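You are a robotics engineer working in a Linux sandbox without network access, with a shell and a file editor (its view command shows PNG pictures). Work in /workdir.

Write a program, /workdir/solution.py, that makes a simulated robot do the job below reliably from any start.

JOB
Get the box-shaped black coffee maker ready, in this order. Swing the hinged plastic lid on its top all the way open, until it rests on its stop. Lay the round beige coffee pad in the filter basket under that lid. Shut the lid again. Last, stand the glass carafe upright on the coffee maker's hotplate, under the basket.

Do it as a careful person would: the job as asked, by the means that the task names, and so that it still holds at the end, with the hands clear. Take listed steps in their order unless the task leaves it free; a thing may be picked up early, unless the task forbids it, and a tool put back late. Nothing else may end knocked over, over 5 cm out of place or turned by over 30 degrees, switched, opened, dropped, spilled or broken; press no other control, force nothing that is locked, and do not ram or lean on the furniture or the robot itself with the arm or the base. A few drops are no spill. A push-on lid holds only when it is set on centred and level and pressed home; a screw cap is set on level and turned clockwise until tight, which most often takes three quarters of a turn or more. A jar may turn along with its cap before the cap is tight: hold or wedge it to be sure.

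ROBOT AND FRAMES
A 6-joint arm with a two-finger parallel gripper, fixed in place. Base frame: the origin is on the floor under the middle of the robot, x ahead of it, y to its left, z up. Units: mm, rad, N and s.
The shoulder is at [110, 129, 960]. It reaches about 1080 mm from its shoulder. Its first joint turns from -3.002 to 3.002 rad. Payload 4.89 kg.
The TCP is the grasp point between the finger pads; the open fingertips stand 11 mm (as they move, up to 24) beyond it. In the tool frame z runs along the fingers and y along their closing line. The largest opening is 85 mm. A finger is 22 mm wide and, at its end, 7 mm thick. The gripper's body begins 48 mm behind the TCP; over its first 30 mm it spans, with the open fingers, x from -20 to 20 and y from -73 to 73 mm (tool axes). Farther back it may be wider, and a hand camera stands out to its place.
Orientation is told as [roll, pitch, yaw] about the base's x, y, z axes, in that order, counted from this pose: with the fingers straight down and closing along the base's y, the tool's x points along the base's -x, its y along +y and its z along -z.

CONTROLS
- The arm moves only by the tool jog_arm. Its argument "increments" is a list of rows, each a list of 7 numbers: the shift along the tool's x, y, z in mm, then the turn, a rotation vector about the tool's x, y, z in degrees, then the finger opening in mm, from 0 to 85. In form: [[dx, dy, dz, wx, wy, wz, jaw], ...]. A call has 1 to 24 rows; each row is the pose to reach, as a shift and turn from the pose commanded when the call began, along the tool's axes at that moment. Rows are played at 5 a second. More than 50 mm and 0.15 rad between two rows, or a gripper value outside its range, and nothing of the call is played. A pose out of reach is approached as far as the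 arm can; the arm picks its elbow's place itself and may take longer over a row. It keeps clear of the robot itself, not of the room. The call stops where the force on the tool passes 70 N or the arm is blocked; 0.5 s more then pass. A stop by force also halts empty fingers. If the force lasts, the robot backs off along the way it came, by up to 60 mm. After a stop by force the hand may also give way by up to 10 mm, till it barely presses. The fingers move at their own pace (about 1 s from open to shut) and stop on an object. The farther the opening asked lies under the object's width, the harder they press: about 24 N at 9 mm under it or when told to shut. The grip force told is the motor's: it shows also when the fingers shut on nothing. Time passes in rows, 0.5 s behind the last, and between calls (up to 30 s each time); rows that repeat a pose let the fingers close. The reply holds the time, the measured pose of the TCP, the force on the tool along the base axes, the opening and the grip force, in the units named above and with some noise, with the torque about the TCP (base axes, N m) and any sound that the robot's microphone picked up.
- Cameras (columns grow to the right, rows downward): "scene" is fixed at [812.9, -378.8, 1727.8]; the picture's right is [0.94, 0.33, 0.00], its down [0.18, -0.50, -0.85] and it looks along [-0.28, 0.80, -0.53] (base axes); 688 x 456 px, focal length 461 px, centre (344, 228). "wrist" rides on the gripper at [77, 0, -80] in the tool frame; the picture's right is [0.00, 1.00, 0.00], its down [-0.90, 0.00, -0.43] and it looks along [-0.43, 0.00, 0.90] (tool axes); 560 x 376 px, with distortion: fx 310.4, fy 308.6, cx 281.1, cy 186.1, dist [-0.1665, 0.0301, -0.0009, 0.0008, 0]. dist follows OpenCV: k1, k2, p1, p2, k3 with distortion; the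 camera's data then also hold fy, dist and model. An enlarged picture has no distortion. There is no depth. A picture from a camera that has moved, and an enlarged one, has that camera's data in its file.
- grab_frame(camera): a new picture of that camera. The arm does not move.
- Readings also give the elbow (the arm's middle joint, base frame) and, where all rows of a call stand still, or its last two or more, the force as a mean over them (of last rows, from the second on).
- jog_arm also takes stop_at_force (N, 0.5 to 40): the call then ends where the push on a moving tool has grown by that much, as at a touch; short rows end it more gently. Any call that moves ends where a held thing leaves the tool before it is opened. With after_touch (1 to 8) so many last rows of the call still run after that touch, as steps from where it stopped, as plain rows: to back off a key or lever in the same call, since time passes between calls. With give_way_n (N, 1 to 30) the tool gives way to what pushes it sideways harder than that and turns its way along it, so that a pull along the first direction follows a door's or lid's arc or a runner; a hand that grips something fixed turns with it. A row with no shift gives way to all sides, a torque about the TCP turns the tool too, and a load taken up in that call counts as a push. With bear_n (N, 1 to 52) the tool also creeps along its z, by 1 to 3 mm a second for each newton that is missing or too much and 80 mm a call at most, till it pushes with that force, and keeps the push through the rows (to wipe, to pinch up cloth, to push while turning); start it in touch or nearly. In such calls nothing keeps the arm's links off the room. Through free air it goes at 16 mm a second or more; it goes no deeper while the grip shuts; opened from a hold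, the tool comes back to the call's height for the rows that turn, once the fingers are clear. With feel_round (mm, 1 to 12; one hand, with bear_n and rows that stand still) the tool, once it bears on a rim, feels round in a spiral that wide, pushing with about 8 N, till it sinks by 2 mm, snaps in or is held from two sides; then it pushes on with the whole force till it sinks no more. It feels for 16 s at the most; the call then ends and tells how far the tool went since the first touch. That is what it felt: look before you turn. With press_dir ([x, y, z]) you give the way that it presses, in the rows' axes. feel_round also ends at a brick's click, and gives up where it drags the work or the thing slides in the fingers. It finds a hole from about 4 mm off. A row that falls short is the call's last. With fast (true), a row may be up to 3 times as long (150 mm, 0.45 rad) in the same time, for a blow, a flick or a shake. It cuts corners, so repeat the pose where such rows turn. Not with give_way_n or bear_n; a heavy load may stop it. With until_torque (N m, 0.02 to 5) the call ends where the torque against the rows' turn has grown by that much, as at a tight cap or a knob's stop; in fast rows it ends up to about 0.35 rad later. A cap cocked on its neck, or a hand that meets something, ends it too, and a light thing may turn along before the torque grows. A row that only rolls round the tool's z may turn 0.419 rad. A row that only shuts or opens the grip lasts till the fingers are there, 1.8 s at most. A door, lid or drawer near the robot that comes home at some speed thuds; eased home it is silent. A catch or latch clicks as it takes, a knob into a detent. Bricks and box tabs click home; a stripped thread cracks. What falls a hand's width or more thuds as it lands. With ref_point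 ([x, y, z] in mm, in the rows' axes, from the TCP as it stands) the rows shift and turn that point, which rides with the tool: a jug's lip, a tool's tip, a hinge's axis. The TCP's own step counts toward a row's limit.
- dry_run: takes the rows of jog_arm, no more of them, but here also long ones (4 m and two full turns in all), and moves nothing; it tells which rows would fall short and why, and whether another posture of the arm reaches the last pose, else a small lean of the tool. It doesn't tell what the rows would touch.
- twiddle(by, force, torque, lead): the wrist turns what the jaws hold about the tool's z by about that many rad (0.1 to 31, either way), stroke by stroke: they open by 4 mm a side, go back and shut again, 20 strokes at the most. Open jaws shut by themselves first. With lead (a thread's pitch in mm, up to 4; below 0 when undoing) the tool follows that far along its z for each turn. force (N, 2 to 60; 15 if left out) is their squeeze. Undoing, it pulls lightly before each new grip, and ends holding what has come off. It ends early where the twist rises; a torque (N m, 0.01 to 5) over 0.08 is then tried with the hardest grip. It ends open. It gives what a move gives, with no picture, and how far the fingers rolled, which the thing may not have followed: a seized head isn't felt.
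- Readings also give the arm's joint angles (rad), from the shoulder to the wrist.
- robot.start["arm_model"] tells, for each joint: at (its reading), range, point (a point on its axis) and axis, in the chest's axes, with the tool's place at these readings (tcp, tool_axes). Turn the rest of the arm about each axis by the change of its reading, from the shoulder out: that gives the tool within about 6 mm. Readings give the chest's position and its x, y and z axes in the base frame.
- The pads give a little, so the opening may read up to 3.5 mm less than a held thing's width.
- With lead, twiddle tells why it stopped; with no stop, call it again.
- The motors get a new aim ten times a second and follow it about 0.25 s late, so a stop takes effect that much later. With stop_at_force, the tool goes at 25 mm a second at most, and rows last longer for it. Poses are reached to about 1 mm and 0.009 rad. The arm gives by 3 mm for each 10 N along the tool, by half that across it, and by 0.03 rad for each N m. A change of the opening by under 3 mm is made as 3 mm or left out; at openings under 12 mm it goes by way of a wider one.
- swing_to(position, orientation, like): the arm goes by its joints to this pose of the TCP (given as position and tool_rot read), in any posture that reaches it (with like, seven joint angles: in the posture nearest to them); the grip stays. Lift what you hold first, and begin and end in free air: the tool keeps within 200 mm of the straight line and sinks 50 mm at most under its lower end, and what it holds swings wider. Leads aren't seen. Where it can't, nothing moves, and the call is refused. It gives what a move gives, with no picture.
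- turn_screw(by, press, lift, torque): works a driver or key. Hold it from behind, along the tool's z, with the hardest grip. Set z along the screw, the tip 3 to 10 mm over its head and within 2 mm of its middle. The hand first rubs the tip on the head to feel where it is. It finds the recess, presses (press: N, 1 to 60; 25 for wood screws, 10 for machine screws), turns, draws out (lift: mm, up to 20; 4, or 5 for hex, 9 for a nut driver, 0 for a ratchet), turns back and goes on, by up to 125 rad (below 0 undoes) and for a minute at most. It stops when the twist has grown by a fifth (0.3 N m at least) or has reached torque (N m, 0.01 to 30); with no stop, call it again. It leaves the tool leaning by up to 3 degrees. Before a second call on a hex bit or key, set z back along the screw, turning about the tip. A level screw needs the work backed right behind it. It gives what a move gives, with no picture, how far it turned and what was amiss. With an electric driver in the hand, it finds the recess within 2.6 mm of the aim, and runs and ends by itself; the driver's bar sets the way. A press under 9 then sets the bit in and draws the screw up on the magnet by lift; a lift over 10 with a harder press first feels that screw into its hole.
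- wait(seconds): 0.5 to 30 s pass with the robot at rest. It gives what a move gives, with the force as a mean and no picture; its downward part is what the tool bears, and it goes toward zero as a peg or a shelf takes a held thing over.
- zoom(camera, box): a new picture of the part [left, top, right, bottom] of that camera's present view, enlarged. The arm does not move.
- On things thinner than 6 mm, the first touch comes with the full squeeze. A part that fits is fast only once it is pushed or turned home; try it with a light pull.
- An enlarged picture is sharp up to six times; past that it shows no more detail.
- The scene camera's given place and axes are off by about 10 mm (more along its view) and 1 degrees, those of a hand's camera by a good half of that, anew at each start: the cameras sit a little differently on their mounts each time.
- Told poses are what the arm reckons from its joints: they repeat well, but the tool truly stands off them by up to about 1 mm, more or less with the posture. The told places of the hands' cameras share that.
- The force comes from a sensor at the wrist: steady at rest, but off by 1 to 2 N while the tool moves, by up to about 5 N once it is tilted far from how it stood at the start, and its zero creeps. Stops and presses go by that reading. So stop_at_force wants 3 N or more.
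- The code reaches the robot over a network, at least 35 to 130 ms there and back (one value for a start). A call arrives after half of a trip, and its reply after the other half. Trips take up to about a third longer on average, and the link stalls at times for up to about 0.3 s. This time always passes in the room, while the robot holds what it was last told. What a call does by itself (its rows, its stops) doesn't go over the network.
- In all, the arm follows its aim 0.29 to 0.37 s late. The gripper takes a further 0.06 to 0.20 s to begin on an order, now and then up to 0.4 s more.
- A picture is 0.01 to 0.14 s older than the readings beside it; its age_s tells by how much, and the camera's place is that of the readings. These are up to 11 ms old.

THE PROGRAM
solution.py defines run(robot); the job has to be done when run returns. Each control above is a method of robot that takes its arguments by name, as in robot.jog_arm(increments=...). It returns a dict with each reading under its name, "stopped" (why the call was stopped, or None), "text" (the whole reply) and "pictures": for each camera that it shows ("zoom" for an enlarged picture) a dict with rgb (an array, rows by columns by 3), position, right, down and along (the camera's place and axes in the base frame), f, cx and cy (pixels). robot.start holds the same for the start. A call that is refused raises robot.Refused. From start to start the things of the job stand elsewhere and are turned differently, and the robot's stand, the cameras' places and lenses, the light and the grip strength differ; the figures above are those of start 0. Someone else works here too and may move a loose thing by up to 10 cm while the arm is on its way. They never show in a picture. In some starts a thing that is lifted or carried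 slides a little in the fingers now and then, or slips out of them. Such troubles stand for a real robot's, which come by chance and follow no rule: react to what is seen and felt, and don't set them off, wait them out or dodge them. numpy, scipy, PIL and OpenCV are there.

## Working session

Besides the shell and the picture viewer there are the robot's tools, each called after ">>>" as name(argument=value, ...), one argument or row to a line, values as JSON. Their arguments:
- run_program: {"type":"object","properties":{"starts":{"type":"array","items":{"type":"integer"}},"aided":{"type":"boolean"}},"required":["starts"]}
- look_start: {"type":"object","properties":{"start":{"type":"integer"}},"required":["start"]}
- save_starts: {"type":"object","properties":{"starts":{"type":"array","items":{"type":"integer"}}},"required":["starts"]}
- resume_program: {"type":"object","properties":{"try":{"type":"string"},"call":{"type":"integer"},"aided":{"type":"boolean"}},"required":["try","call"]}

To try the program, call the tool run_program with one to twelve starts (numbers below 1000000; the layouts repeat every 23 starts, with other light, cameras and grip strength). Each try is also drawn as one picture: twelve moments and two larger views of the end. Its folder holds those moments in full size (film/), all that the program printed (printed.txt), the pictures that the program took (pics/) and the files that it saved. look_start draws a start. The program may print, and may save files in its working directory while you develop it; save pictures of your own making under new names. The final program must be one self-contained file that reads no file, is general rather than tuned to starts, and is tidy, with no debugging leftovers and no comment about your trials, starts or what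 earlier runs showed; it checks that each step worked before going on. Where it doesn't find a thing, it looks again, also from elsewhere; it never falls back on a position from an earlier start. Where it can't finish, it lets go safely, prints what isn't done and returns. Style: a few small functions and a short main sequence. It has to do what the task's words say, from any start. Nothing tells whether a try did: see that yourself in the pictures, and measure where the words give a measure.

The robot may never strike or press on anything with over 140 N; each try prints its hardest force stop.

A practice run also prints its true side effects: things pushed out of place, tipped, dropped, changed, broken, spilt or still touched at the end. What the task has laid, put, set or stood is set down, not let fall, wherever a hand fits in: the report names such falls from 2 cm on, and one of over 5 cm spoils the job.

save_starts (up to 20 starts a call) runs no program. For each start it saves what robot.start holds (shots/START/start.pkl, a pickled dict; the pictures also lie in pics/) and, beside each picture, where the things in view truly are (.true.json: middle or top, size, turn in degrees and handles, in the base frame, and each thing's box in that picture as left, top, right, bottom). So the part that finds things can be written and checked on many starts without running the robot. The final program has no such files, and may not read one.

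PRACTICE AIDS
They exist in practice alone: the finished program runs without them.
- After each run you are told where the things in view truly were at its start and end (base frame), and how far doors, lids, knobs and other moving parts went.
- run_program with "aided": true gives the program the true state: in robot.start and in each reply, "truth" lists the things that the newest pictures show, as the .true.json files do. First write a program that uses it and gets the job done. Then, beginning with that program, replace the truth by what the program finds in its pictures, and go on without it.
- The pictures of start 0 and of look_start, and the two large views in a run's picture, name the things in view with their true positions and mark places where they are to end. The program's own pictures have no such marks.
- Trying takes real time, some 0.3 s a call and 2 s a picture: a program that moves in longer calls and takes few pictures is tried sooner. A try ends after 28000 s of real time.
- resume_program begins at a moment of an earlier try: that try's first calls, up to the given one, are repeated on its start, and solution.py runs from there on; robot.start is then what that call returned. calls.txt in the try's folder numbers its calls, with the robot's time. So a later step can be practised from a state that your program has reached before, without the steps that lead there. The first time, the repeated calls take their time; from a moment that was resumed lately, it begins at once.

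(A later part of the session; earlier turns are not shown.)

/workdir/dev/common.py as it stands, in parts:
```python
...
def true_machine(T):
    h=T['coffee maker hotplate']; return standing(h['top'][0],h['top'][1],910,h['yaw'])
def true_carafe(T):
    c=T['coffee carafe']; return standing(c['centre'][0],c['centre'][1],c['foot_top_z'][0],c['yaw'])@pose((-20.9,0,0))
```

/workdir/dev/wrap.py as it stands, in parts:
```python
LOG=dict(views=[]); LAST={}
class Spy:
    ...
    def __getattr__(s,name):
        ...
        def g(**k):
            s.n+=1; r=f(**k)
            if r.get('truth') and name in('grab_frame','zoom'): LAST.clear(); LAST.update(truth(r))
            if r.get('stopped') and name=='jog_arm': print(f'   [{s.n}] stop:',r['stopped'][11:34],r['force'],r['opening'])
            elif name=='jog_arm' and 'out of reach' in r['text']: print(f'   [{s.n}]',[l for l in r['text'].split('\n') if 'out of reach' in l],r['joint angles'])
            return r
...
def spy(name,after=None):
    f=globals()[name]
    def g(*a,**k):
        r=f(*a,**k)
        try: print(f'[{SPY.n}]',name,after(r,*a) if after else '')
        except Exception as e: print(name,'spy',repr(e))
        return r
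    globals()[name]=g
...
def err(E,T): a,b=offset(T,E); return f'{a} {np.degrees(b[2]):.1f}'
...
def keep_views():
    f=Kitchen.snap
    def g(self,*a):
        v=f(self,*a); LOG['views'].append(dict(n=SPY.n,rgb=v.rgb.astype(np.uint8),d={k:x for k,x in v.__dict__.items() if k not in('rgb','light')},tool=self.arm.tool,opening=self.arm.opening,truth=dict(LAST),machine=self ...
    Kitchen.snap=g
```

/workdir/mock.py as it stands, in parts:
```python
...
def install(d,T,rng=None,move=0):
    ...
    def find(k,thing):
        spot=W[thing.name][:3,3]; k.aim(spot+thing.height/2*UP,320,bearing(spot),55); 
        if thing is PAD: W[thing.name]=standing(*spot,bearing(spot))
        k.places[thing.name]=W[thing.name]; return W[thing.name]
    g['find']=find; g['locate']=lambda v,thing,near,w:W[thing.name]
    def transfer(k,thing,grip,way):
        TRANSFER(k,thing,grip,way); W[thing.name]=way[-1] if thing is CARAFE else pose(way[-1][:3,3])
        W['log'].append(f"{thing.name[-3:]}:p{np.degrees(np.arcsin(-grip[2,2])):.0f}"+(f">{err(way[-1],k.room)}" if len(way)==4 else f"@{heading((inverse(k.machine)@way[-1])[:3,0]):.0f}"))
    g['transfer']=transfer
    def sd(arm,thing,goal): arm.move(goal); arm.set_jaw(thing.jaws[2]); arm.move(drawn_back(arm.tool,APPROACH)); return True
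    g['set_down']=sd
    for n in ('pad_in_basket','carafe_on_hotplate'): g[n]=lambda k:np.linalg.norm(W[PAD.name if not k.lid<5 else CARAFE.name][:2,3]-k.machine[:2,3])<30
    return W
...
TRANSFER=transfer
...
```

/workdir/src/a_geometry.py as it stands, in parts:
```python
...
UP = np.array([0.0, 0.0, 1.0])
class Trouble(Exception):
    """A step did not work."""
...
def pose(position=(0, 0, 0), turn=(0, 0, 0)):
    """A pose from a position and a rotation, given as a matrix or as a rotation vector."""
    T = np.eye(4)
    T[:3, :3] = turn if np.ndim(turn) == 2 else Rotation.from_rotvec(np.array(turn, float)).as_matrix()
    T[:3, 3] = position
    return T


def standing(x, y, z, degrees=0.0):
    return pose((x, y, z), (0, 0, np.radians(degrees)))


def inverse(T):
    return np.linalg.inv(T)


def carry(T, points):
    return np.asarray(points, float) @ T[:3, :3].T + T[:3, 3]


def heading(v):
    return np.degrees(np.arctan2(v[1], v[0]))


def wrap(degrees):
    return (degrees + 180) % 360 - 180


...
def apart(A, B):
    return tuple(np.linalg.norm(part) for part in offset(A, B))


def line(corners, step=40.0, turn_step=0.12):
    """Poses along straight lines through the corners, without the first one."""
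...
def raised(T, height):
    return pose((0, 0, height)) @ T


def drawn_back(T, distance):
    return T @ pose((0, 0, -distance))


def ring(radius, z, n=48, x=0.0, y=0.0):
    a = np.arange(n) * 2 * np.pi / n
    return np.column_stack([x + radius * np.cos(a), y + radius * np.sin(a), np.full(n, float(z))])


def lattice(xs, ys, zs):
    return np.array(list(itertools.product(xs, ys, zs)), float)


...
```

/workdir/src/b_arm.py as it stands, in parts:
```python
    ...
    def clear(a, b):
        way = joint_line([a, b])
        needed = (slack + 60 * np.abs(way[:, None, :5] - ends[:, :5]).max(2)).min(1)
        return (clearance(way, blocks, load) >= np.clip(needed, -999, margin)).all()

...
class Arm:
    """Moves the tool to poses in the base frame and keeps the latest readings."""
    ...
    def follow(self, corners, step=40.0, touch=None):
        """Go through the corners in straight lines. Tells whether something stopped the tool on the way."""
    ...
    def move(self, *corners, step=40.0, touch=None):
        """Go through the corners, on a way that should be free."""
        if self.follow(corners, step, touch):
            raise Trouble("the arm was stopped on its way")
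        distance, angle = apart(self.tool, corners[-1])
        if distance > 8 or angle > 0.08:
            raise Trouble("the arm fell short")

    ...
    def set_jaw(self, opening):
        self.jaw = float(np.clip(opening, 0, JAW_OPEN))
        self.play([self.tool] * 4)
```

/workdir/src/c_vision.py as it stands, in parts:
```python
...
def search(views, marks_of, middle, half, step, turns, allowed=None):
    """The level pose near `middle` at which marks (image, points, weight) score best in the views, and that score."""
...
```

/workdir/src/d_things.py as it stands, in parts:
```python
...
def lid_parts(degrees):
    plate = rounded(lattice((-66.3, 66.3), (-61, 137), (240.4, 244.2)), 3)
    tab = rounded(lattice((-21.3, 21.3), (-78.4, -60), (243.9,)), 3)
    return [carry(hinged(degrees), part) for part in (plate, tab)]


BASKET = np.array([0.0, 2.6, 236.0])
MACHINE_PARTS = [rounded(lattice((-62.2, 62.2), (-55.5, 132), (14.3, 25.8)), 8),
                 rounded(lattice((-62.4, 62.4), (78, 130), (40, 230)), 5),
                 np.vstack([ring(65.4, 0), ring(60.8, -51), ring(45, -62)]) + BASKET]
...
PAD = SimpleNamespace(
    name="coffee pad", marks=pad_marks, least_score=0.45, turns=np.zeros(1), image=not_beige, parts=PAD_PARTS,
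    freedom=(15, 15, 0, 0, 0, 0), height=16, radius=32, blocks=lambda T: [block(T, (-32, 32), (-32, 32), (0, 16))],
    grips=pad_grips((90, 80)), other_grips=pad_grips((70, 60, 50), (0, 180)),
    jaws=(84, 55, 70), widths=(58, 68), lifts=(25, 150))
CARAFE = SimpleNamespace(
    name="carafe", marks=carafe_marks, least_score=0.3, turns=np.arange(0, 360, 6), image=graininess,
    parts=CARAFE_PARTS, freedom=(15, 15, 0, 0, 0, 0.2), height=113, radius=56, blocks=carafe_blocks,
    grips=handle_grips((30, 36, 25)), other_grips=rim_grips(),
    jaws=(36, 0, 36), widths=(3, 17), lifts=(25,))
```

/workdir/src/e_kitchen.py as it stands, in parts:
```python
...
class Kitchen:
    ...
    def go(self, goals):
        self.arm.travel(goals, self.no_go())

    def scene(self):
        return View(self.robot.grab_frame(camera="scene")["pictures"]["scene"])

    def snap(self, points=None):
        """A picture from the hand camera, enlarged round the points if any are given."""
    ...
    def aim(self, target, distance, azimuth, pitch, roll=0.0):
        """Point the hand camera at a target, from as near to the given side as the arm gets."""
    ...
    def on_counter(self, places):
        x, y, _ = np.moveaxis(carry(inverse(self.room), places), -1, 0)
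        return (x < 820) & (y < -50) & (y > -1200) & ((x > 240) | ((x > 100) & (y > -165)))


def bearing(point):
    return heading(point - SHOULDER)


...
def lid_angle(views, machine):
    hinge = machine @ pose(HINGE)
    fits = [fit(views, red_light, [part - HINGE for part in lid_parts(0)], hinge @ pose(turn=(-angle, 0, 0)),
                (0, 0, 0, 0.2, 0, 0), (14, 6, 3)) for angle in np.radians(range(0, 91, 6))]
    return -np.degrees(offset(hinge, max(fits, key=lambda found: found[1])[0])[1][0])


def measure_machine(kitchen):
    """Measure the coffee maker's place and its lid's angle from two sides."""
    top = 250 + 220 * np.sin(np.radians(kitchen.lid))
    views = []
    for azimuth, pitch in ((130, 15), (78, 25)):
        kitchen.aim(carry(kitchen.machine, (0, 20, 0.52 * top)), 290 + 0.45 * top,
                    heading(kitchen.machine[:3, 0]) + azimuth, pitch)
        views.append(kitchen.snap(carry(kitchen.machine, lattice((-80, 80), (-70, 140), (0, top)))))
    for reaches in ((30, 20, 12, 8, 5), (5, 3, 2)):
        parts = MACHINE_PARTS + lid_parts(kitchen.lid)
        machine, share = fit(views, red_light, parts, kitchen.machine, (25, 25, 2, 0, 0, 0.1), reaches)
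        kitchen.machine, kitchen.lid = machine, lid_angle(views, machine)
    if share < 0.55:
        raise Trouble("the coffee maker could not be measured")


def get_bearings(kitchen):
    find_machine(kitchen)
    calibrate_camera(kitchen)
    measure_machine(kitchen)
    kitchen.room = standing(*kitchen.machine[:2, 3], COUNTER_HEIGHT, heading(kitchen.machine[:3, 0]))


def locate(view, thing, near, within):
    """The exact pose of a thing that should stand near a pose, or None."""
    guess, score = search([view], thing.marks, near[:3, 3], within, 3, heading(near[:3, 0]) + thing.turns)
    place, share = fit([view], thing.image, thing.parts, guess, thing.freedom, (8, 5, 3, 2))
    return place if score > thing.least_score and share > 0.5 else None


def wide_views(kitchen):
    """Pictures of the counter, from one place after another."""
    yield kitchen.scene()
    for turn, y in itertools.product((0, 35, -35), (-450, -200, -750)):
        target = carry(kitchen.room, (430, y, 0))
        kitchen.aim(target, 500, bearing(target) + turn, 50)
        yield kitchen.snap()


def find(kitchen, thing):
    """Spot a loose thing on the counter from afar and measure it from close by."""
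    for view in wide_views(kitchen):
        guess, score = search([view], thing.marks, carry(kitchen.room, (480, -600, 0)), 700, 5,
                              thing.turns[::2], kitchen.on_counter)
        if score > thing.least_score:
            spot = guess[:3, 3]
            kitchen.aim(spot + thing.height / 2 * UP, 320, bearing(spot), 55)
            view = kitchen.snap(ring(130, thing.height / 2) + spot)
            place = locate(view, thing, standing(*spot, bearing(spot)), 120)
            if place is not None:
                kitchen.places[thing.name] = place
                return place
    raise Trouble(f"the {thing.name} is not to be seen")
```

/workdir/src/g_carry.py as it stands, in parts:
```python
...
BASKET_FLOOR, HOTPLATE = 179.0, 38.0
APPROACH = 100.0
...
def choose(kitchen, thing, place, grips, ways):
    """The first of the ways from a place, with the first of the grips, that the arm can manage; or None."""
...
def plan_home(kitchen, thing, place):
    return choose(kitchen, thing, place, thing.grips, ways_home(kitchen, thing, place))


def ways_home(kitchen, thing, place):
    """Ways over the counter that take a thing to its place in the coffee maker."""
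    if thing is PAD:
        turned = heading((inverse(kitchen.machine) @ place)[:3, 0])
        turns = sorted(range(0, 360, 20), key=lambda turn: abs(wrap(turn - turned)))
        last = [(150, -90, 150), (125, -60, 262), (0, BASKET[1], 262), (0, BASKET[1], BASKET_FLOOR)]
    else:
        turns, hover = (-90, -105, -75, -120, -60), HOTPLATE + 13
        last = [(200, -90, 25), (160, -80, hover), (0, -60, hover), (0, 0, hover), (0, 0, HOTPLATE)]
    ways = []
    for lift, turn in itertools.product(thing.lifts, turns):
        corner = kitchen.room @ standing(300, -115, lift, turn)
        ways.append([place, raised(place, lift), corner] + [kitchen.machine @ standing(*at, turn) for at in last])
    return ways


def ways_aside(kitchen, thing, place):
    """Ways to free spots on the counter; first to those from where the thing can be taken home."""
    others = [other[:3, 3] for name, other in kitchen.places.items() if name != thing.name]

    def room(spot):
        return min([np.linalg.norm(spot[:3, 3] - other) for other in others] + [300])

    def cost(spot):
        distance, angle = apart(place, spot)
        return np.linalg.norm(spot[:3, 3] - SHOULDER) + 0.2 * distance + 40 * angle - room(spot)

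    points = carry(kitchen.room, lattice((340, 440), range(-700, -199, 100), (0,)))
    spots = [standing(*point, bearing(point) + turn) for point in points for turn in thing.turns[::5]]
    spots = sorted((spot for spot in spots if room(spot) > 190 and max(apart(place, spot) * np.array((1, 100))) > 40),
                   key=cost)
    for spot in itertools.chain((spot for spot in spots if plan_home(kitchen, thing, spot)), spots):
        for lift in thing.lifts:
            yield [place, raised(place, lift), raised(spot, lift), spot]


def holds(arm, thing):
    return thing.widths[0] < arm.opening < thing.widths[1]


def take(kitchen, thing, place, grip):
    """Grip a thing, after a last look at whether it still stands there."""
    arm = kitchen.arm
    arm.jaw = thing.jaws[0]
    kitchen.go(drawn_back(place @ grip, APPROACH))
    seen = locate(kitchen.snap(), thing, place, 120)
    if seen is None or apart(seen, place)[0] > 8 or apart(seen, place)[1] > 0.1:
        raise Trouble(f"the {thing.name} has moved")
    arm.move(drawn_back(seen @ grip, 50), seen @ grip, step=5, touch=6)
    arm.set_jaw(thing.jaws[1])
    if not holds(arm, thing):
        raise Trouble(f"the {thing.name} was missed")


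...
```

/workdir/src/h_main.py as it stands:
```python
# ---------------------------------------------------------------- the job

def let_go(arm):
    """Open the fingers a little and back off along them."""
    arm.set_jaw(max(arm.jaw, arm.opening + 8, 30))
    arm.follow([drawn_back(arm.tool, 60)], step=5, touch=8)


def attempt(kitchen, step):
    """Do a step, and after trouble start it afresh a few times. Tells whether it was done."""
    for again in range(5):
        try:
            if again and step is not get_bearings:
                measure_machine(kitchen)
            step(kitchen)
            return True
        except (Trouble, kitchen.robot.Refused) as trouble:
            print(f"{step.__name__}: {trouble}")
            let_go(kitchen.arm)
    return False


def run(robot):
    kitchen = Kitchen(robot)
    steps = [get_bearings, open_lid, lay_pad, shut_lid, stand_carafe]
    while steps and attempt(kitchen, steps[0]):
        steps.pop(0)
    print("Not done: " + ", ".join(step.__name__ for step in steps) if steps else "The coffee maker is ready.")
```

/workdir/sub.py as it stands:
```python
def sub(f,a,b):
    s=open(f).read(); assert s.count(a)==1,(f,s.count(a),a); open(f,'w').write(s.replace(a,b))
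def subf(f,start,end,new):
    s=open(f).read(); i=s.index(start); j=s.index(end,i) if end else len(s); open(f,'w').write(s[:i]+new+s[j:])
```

View /workdir/v/a.png

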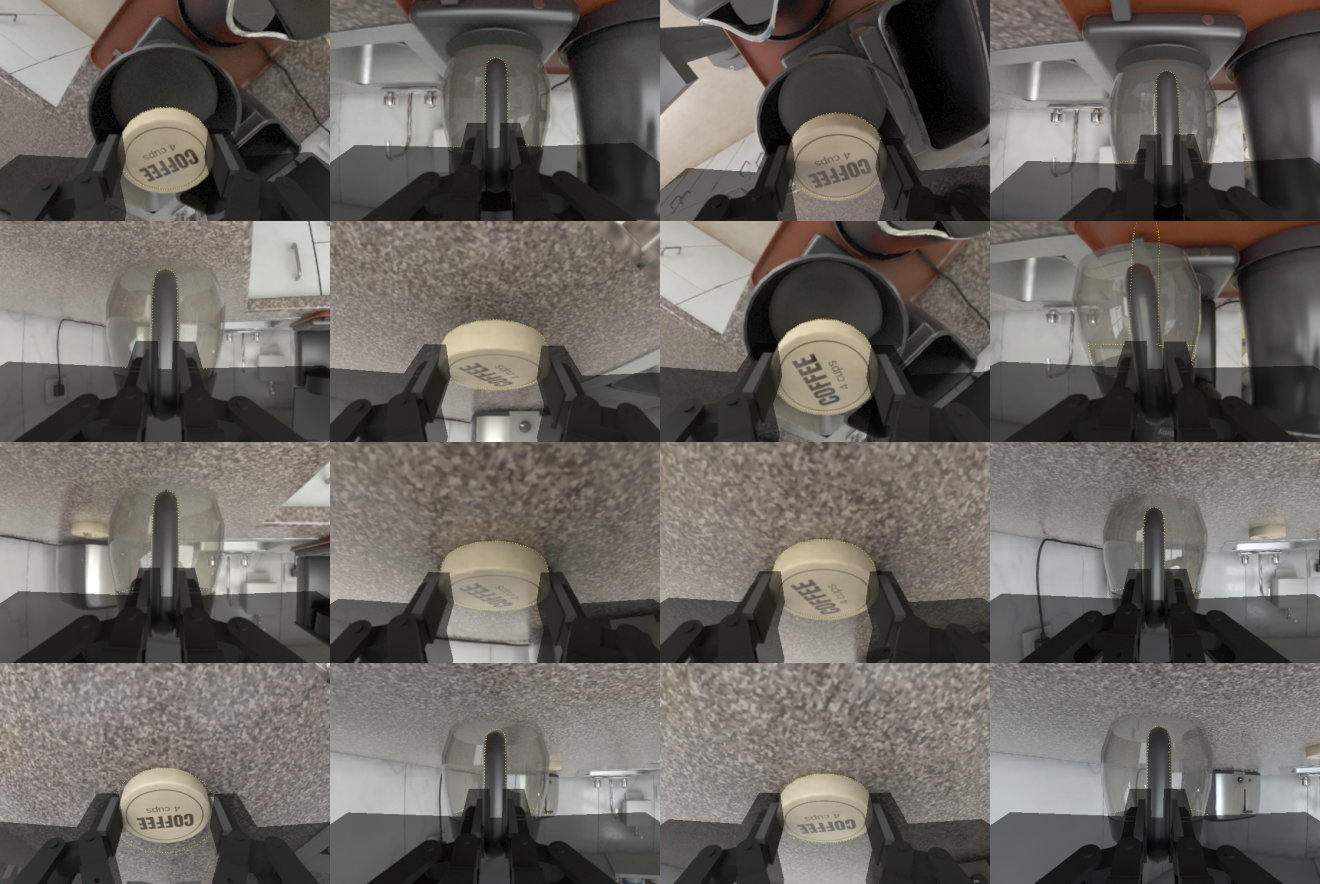

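```bash
cd /workdir && python3 - <<'E'
from sub import *
f='src/g_carry.py'
sub(f,'''        last = [(150, -90, 150), (125, -60, 262), (0, BASKET[1], 262), (0, BASKET[1], BASKET_FLOOR)]
''','''        last = [(150, -90, 150), (125, -60, 262), *((0, BASKET[1], z) for z in (262, BASKET_FLOOR + 19, BASKET_FLOOR))]
''')
sub(f,'HOTPLATE + 13','HOTPLATE + 17')
sub(f,'(160, -80, hover), (0, -60, hover), (0, 0, hover)','(150, -80, hover), (0, 0, hover)')
sub(f,'yield [place, raised(place, lift), raised(spot, lift), spot]','yield [place, raised(place, lift), raised(spot, lift), raised(spot, 19), spot]')
subf(f,'def take',None,'''def let_go(arm):
    """Open the fingers a little and back off along them."""
    arm.set_jaw(max(arm.jaw, arm.opening + 8, 30))
    arm.follow([drawn_back(arm.tool, 60)], step=5, touch=8)


def still_there(kitchen, thing, place):
    seen, share = fit([kitchen.snap()], thing.image, thing.parts, place, thing.freedom, (8, 5, 3, 2))
    return share > 0.4 and apart(seen, place)[0] < 12


def take(kitchen, thing, place, grip):
    """Grip a thing, watching on the way in that it stays where it is. Tells whether it is held."""
    arm = kitchen.arm
    arm.jaw = thing.jaws[0]
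    kitchen.go(drawn_back(place @ grip, APPROACH))
    for back in (70, 45, 20, 0):
        if not still_there(kitchen, thing, place) or arm.follow([drawn_back(place @ grip, back)], step=5, touch=6):
            return False
    arm.set_jaw(thing.jaws[1])
    return holds(arm, thing)


def set_down(arm, thing, goal):
    """Lower what is held until it stands, let go of it and draw back."""
    arm.follow([raised(goal, -9)], step=1.5, touch=5)
    arm.set_jaw(thing.jaws[2])
    arm.move(drawn_back(arm.tool, APPROACH), step=25)


def transfer(kitchen, thing, grip, way):
    """Carry a thing along a way, feeling for the last stretch. Tells whether the thing could be taken.

    If it meets something, as it does when it has sagged in the fingers, it is put back where it stood.
    """
    arm = kitchen.arm
    if not take(kitchen, thing, way[0], grip):
        let_go(arm)
        return False
    del kitchen.places[thing.name]
    path = [T @ grip for T in line(way[:-2], 30, 0.12)]
    try:
        arm.move(*path, step=31)
        arm.move(way[-2] @ grip, step=5, touch=5)
    except Trouble:
        if holds(arm, thing):
            reached = np.argmin([apart(arm.tool, T)[0] for T in path])
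            arm.follow([path[reached], *(raised(T, 15) for T in path[reached::-1])])
            set_down(arm, thing, way[0] @ grip)
        raise
    set_down(arm, thing, way[-1] @ grip)
    kitchen.places[thing.name] = way[-1]
    return True


def move_aside(kitchen, thing, place):
    """Try to move a thing to a handier spot on the counter. Tells whether there is a way to."""
    plan = choose(kitchen, thing, place, thing.grips + thing.other_grips, ways_aside(kitchen, thing, place))
    if plan:
        transfer(kitchen, thing, *plan)
    return bool(plan)


def bring_home(kitchen, thing):
    """Put a thing into the coffee maker. If the arm cannot do so at once, move it, or what is in its way, first."""
    for _ in range(7):
        place = find(kitchen, thing)
        plan = plan_home(kitchen, thing, place)
        if plan:
            if transfer(kitchen, thing, *plan):
                return
        elif not move_aside(kitchen, thing, place):
            if thing is CARAFE or not move_aside(kitchen, CARAFE, find(kitchen, CARAFE)):
                break
            find(kitchen, CARAFE)
    raise Trouble(f"the {thing.name} could not be taken")


def pad_in_basket(kitchen):
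    floor = kitchen.machine @ pose((0, BASKET[1], BASKET_FLOOR))
    kitchen.aim(floor[:3, 3], 300, heading(floor[:3, 1]) + 10, 65)
    return locate(kitchen.snap(), PAD, floor, 18) is not None


def lay_pad(kitchen):
    if not pad_in_basket(kitchen):
        find(kitchen, CARAFE)
        bring_home(kitchen, PAD)
        if not pad_in_basket(kitchen):
            raise Trouble("the pad is not in the basket")


def carafe_on_hotplate(kitchen):
    """The carafe's pose if it stands upright on the hotplate, centred or not; else None."""
    views = []
    for azimuth in (90, 165):
        kitchen.aim(carry(kitchen.machine, (0, -30, 110)), 300, heading(kitchen.machine[:3, 0]) + azimuth, 10)
        views.append(kitchen.snap(carry(kitchen.machine, lattice((-80, 80), (-130, 60), (30, 170)))))
    fits = [fit(views, red_light, CARAFE.parts, kitchen.machine @ standing(x, y, HOTPLATE, turn), CARAFE.freedom)
            for x, y in ((0, 0), (0, -18), (0, 18), (20, -10), (38, -22)) for turn in range(-120, -59, 15)]
    place, share = max(fits, key=lambda found: found[1])
    return place if share > 0.5 else None


def stand_carafe(kitchen):
    place = carafe_on_hotplate(kitchen)
    if place is None:
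        bring_home(kitchen, CARAFE)
        place = carafe_on_hotplate(kitchen)
    if place is None:
        raise Trouble("the carafe is not on the hotplate")
    kitchen.places[CARAFE.name] = place
    centred = pose(carry(kitchen.machine, (0, 0, HOTPLATE)), place[:3, :3])
    if apart(place, centred)[0] > 9:
        transfer(kitchen, CARAFE, CARAFE.grips[0], [place, raised(place, 12), raised(centred, 12), centred])
        raise Trouble("the carafe stood off centre")
''')
subf('src/h_main.py','def let_go','def attempt','')
f='src/e_kitchen.py'
subf(f,'    for reaches in ((30, 20','def get_bearings','''    for shift in sorted(lattice((-40, 0, 40), (-40, 0, 40), (0,)), key=np.linalg.norm):
        machine, lid = kitchen.machine @ pose(shift), kitchen.lid
        for reaches in ((30, 20, 12, 8, 5), (5, 3, 2)):
            machine, share = fit(views, red_light, MACHINE_PARTS + lid_parts(lid), machine,
                                 (25, 25, 2, 0, 0, 0.1), reaches)
            lid = lid_angle(views, machine)
        if share > 0.55:
            kitchen.machine, kitchen.lid = machine, lid
            return
    raise Trouble("the coffee maker could not be measured")


''')
subf(f,'def wide_views',None,'''def wide_views(kitchen):
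    """Pictures of the counter, from one place after another."""
    yield kitchen.scene()
    for turn, y in itertools.product((0, 35, -35), (-450, -200, -750)):
        target = carry(kitchen.room, (430, y, 0))
        kitchen.aim(target, 500, bearing(target) + turn, 50)
        yield kitchen.snap()


def likely_spots(kitchen, thing):
    """Where a thing was last, then where it seems to be from afar."""
    if thing.name in kitchen.places:
        spot = kitchen.places.pop(thing.name)[:3, 3]
        if kitchen.on_counter(spot):
            yield spot
    for view in wide_views(kitchen):
        guess, score = search([view], thing.marks, carry(kitchen.room, (480, -600, 0)), 700, 5,
                              thing.turns[::2], kitchen.on_counter)
        if score > thing.least_score:
            yield guess[:3, 3]


def find(kitchen, thing):
    """The pose of a loose thing on the counter, measured from close by."""
    for spot in likely_spots(kitchen, thing):
        kitchen.aim(spot + thing.height / 2 * UP, 320, bearing(spot), 55)
        view = kitchen.snap(ring(150, thing.height / 2) + spot)
        place = locate(view, thing, standing(*spot, bearing(spot)), 120)
        if place is not None:
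            kitchen.places[thing.name] = place
            return place
    raise Trouble(f"the {thing.name} is not to be seen")
''')
f='mock.py'
sub(f,"TRANSFER(k,thing,grip,way); W","assert TRANSFER(k,thing,grip,way); W")
sub(f,"if len(way)==4 else f\"@{heading((inverse(k.machine)@way[-1])[:3,0]):.0f}\"))","if way[-1][2,3]<915 else f\"@{heading((inverse(k.machine)@way[-1])[:3,0]):.0f}\")); return True")
subf(f,"    for n in ('pad_in_basket'","    return W","""    def locate(v,thing,near,w): return W[thing.name] if apart(W[thing.name],near)[0]<w else None
    g['locate']=locate
    def fit(v,i,p,start,*a): return (start,1) if p is not CARAFE.parts or apart(start,W[CARAFE.name])[0]<5 else (start,0)
    g['fit']=fit
""")
E
cat > dev/full.py <<'E'
RUN=run
def true_of(thing):
    t=LAST.get('coffee pad' if thing is PAD else 'coffee carafe')
    if t is None: return None
    return (standing(*t['centre'][:2],t['foot_top_z'][0]) if thing is PAD else true_carafe(LAST)),t['tilt']
def perr(E,thing):
    t=true_of(thing)
    if E is None or t is None: return f'{thing.name[-3:]} found {E is not None} seen {t is not None}'
    return f'{thing.name[-3:]} {(E-t[0])[:3,3]}'+(f' {wrap(heading(E[:3,0])-heading(t[0][:3,0])):.1f}' if thing is CARAFE else '')+(f' tilt {t[1]}' if t[1] else '')
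FITS=[]
def run(robot):
    global SPY
    robot=SPY=Spy(robot); keep_views()
    F=fit
    def ft(*a): r=F(*a); FITS.append((r[1],apart(r[0],a[3])[0],a[2] is CARAFE.parts or a[2] is PAD.parts,len(a[2]))); return r
    spy('measure_machine',lambda r,k:f'lid {k.lid:.1f} in room {err(k.machine,k.room)} sh {[f for f in FITS if f[3]==5][-1][0]:.2f}'+(f' true {LAST["coffee maker lid"]["now"]} err {err(k.machine,true_machine(LAST))}' if 'coffee maker hotplate' in LAST else ''))
    spy('locate',lambda r,v,thing,*a:perr(r,thing)+f' sh {FITS[-1][0]:.2f}')
    spy('carafe_on_hotplate',lambda r,k:perr(r,CARAFE)+f' sh {max(f[0] for f in FITS[-25:]):.2f}'+(f' off {err(r,k.machine)}' if r is not None else ''))
    ST=still_there; seen=[]
    def st(k,thing,place):
        r=ST(k,thing,place); t=true_of(thing); seen.append(f'{FITS[-1][0]:.2f}/{FITS[-1][1]:.0f}'+(f'/{np.linalg.norm((t[0]-place)[:3,3]):.0f}' if t else '')); return r
    TK=take; G=[0]
    def tk(k,thing,place,grip):
        global K
        K=k; G[0]=grip; seen.clear(); r=TK(k,thing,place,grip)
        print(f'[{SPY.n}] take {thing.name[-3:]} {r} pitch {np.degrees(np.arcsin(-grip[2,2])):.0f} open {k.arm.opening}',*seen); return r
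    SD=set_down; SJ=Arm.set_jaw; Z=[0]
    def sj(self,o): Z[0]=self.tool[2,3]; SJ(self,o)
    Arm.set_jaw=sj
    def sd(arm,thing,goal):
        if LAST: K.snap(); a=perr(arm.tool@inverse(G[0]),thing)
        SD(arm,thing,goal); print(f'[{SPY.n}] set_down at +{Z[0]-goal[2,3]:.1f}',a if LAST else '')
    globals().update(set_down=sd,take=tk,still_there=st,fit=ft)
    try: RUN(robot)
    finally: pickle.dump(LOG,open('log.pkl','wb'))
E
sed -i "s/if r.get('stopped') and name=='jog_arm'/if r.get('stopped') and name=='jog_arm' and not (k.get('stop_at_force') and 'force on the tool changed' in r['stopped'] and np.abs(np.array(k['increments'][0][:3])).max()<2)/" dev/wrap.py
python3 mock.py && ./mk.sh dev/full.py
```

```text
0 C(542,-315,-160) P(319,-233,0) pad:p90@40 afe:p30@-90 732 1.8
1 C(627,-543,-19) P(343,-209,0) pad:p90@40 afe:p44>(340,-600,-87) afe:p30@-90 817 2.0
2 C(645,-537,-179) P(339,-225,90) pad:p90@20 afe:p30@-90 814 5.1
3 C(483,-669,61) P(445,-214,45) pad:p70>(340,-400,14) pad:p90@20 afe:p71>(340,-600,89) afe:p30@-105 871 2.1
4 C(543,-357,-107) P(380,-202,0) pad:p80@20 afe:p30@-90 737 1.8
5 C(538,-828,129) P(304,-226,45) pad:p90@20 afe:p30@-90 761 1.8
6 C(513,-380,30) P(332,-443,0) pad:p90@0 afe:p58>(340,-500,92) afe:p30@-90 855 2.1
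7 C(463,-498,-85) P(323,-297,0) pad:p90@20 afe:p71>(340,-500,-83) afe:p30@-90 840 2.0
8 C(552,-529,-112) P(524,-259,0) pad:p70>(340,-300,26) pad:p90@20 afe:p30@-90 802 2.0
9 C(384,-248,164) P(321,-392,45) pad:p90@0 afe:p71>(340,-300,164) afe:p30@-90 838 2.2
10 C(544,-552,-128) P(360,-353,0) pad:p90@20 afe:p30@-90 747 1.8
11 C(495,-606,160) P(400,-246,0) pad:p90@20 afe:p30@-90 751 2.2
12 C(404,-358,-30) P(348,-192,45) pad:p90@20 afe:p71>(340,-400,-113) afe:p30@-90 801 2.1
13 C(567,-413,-154) P(314,-478,90) pad:p90@0 afe:p36@-90 886 5.2
14 C(637,-277,-100) P(431,-317,0) pad:p90@20 afe:p44>(340,-400,-109) afe:p30@-90 827 2.0
15 C(446,-692,55) P(616,-336,45) pad:p90@20 afe:p30>(340,-700,89) afe:p30@-105 937 3.3
16 C(384,-288,-103) P(541,-201,0) afe:p30>(340,-500,-114) pad:p60>(340,-200,28) pad:p90@20 afe:p30@-90 883 4.2
17 C(630,-493,163) P(555,-276,45) pad:p80@20 afe:p30@-90 832 5.0
18 C(551,-364,-91) P(313,-316,0) pad:p90@20 afe:p58>(340,-500,-84) afe:p30@-90 807 2.0
19 C(394,-383,81) P(334,-186,0) pad:p90@40 afe:p71>(340,-500,97) afe:p30@-90 823 2.0
20 C(530,-538,95) P(584,-271,0) pad:p50>(340,-300,21) pad:p90@20 afe:p71>(340,-500,96) afe:p30@-90 868 2.1
21 C(356,-463,24) P(385,-305,0) pad:p90@20 afe:p71>(340,-500,97) afe:p30@-90 830 2.0
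22 C(503,-498,-27) P(622,-319,45) pad:p90@20 afe:p71>(340,-500,-47) afe:p36@-90 834 2.2
```

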